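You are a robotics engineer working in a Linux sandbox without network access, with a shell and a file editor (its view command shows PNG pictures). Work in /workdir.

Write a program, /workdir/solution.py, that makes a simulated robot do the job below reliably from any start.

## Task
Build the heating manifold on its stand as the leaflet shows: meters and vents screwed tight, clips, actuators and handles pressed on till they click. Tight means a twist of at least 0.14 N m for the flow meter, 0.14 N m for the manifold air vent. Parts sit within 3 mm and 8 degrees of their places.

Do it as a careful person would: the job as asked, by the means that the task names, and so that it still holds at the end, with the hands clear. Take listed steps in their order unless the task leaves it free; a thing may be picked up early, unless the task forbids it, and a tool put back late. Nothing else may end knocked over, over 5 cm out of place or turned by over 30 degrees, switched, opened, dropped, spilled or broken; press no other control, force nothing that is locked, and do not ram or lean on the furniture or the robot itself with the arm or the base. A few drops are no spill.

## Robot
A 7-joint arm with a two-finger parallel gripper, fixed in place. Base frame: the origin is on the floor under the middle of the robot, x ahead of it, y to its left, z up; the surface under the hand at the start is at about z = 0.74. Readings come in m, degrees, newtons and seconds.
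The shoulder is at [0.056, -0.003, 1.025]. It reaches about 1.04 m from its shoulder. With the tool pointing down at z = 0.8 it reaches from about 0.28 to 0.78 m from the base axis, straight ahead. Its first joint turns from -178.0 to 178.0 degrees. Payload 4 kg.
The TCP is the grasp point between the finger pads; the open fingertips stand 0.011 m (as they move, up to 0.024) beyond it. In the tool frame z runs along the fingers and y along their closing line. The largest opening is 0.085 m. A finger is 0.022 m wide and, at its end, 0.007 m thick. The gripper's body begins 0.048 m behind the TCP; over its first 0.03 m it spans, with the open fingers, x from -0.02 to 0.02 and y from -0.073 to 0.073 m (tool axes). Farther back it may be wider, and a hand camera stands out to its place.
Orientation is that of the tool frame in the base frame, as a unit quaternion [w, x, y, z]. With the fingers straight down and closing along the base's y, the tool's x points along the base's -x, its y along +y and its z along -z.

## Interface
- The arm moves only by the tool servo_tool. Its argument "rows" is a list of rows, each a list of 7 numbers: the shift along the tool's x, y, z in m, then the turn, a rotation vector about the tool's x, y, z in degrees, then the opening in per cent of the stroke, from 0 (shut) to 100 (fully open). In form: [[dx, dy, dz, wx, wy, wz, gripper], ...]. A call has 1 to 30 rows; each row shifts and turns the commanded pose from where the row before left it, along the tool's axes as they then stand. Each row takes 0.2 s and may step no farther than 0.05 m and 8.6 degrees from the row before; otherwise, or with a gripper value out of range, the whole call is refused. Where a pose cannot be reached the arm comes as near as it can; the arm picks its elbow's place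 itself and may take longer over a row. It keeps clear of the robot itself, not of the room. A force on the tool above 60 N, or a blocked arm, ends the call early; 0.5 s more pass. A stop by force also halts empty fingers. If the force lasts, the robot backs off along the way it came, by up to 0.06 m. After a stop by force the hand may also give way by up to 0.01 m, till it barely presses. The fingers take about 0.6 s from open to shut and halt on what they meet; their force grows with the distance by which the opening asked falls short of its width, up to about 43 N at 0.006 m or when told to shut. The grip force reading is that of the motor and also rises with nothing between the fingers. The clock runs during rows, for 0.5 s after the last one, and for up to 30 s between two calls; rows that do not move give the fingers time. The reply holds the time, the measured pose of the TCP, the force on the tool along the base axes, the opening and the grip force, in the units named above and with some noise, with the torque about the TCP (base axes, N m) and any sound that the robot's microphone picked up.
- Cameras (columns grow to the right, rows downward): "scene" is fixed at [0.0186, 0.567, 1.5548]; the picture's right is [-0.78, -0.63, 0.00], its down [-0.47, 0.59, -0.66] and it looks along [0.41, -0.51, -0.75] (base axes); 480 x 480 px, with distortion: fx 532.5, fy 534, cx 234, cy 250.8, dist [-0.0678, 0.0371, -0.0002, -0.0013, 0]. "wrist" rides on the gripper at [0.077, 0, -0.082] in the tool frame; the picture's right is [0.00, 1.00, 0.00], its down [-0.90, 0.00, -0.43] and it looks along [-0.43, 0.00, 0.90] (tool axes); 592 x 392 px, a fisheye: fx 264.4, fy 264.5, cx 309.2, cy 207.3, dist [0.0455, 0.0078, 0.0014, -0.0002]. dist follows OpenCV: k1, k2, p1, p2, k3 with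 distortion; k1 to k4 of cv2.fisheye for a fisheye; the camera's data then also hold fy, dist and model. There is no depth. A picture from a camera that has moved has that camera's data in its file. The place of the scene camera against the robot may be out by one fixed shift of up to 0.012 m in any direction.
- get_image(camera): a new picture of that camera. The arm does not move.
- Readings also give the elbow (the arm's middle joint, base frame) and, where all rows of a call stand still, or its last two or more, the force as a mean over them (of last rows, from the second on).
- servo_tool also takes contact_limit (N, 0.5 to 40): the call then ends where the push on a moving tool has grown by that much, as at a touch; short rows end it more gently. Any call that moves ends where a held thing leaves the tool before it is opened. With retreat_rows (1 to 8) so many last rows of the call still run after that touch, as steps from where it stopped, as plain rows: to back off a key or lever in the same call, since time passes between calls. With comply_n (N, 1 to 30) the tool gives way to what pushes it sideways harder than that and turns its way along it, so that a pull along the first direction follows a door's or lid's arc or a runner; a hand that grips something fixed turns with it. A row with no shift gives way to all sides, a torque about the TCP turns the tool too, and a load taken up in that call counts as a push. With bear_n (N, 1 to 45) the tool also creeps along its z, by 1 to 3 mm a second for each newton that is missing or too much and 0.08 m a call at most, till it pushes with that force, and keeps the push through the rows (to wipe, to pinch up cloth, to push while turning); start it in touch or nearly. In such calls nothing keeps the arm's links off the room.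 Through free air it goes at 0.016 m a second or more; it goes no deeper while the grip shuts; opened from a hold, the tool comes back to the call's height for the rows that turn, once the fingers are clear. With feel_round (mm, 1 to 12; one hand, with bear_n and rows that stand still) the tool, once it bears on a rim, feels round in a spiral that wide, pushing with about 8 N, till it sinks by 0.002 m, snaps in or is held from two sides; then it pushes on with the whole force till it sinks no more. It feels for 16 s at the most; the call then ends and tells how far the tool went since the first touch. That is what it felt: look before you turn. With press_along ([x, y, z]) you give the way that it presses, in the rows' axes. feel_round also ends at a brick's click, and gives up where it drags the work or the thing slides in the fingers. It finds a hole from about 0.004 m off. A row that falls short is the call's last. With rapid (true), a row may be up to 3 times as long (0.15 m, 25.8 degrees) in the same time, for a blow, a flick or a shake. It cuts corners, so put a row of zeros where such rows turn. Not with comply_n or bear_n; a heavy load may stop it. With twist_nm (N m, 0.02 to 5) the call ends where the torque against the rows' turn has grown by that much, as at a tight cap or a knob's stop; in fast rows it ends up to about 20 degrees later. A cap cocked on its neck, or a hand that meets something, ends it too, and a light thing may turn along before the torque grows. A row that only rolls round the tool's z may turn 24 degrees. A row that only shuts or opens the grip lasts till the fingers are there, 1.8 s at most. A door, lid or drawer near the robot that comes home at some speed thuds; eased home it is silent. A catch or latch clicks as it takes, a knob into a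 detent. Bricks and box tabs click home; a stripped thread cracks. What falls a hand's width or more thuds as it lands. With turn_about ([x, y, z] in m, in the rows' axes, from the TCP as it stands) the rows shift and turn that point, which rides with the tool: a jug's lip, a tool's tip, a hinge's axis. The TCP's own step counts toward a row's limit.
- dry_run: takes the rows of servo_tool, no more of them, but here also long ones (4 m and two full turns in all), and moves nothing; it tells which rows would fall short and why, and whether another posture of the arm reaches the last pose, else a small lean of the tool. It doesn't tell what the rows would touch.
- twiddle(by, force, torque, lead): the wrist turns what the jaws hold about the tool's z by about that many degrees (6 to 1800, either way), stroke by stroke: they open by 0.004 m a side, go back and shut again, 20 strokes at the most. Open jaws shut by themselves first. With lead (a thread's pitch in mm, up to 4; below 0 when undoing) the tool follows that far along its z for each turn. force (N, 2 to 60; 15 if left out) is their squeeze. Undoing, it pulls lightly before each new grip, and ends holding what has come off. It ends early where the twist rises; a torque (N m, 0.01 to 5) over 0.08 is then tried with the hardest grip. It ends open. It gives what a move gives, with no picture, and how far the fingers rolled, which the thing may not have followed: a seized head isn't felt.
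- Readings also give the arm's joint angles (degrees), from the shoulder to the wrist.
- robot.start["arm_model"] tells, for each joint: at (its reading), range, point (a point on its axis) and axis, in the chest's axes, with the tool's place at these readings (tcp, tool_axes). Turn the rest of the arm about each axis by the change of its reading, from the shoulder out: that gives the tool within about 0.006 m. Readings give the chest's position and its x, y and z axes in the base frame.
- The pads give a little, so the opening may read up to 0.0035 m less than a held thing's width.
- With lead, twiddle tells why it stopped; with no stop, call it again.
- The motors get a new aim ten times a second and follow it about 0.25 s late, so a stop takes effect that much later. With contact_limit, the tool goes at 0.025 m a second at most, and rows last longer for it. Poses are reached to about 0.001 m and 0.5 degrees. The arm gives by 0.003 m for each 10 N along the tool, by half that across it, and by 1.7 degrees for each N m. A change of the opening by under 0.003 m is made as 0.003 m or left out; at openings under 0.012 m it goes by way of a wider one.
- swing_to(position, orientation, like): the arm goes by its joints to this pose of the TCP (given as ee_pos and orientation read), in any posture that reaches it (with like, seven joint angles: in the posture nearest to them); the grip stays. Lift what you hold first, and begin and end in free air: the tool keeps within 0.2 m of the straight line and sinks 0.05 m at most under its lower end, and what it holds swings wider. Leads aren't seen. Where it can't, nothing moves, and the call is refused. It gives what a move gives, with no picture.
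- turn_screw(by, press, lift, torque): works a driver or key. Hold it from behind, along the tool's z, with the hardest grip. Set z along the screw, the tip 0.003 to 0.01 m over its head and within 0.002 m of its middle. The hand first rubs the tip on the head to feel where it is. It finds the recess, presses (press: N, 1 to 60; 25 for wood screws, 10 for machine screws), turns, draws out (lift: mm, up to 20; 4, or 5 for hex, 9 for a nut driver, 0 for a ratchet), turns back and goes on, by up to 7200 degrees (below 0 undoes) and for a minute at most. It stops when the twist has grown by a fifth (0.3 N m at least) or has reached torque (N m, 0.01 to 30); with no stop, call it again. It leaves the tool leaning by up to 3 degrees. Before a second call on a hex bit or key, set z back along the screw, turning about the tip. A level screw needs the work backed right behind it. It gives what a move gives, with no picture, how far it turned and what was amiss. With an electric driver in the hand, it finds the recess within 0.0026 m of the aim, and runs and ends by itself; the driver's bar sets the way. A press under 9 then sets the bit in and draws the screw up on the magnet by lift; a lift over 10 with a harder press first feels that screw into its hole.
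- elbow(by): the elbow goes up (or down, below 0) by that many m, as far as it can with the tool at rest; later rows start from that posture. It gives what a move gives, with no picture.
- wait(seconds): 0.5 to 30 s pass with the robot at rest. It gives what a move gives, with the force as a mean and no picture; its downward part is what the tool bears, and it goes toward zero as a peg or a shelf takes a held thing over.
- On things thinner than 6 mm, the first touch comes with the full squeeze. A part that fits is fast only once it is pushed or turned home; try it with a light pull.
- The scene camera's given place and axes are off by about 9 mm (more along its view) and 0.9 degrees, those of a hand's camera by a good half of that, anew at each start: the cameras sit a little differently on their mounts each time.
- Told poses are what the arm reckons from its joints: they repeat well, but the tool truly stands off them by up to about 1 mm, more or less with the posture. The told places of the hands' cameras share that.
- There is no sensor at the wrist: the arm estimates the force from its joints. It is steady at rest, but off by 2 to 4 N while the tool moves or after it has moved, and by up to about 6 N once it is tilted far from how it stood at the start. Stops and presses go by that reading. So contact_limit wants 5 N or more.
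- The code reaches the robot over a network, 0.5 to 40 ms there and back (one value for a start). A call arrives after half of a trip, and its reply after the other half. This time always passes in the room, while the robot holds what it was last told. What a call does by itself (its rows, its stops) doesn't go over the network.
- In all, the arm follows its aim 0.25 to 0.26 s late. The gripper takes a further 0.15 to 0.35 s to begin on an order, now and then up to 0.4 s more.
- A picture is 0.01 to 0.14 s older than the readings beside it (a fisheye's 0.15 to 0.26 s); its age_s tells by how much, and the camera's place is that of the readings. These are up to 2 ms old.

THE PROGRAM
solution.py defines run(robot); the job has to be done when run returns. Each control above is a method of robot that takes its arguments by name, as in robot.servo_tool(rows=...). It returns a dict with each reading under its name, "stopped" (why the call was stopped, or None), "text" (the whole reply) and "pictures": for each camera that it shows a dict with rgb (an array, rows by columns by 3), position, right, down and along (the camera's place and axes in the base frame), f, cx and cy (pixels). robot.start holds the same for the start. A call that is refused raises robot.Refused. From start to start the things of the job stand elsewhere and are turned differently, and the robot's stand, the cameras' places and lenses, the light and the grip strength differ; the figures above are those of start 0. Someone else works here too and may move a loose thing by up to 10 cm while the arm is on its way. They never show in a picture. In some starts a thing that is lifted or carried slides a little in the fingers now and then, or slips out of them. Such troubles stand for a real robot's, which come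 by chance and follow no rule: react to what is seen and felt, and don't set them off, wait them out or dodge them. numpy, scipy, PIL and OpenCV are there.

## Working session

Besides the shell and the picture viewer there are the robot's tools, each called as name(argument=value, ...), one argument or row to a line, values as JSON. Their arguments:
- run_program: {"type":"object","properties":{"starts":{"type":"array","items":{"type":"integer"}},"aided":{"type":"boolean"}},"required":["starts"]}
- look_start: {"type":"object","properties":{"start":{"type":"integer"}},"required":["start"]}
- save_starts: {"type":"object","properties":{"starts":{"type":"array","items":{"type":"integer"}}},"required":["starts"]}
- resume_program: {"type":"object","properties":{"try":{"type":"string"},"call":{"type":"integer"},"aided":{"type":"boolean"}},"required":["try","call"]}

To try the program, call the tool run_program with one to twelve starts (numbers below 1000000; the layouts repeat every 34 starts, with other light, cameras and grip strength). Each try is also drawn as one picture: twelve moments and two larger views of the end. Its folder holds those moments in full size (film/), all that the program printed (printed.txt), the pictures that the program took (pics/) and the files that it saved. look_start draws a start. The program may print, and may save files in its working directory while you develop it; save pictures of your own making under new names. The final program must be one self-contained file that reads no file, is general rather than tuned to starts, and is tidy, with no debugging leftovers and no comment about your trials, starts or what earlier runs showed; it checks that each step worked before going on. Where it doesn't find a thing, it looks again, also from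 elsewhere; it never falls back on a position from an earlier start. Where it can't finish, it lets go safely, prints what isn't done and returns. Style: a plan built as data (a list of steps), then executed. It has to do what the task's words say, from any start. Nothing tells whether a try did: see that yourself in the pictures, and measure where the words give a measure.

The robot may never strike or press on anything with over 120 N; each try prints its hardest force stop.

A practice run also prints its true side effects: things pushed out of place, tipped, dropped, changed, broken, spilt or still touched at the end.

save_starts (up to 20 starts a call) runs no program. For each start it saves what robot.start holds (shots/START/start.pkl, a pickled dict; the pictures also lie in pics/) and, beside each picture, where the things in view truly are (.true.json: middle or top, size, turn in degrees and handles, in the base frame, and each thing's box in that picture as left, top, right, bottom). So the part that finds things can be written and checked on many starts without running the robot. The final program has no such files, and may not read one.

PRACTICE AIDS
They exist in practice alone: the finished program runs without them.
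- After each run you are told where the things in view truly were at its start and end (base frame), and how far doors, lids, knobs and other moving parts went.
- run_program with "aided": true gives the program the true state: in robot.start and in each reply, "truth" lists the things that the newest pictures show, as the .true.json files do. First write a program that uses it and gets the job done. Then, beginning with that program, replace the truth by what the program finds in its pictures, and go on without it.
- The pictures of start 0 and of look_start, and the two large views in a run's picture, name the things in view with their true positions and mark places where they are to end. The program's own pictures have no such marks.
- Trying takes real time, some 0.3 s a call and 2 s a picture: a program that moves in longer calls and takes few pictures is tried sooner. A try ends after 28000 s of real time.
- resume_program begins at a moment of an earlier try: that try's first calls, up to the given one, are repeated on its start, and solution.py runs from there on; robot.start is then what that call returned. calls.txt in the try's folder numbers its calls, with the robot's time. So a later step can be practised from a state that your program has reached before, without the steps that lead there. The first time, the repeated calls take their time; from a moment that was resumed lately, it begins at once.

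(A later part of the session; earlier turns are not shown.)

```bash
cd /workdir && cmp solution.py solution_v11.py && echo same && python3 -m py_compile solution.py && wc -l solution.py && grep -nE "open\(|imwrite|pickle|truth|np\.save|np\.load" solution.py | head
```

```text
same
2405 solution.py
```

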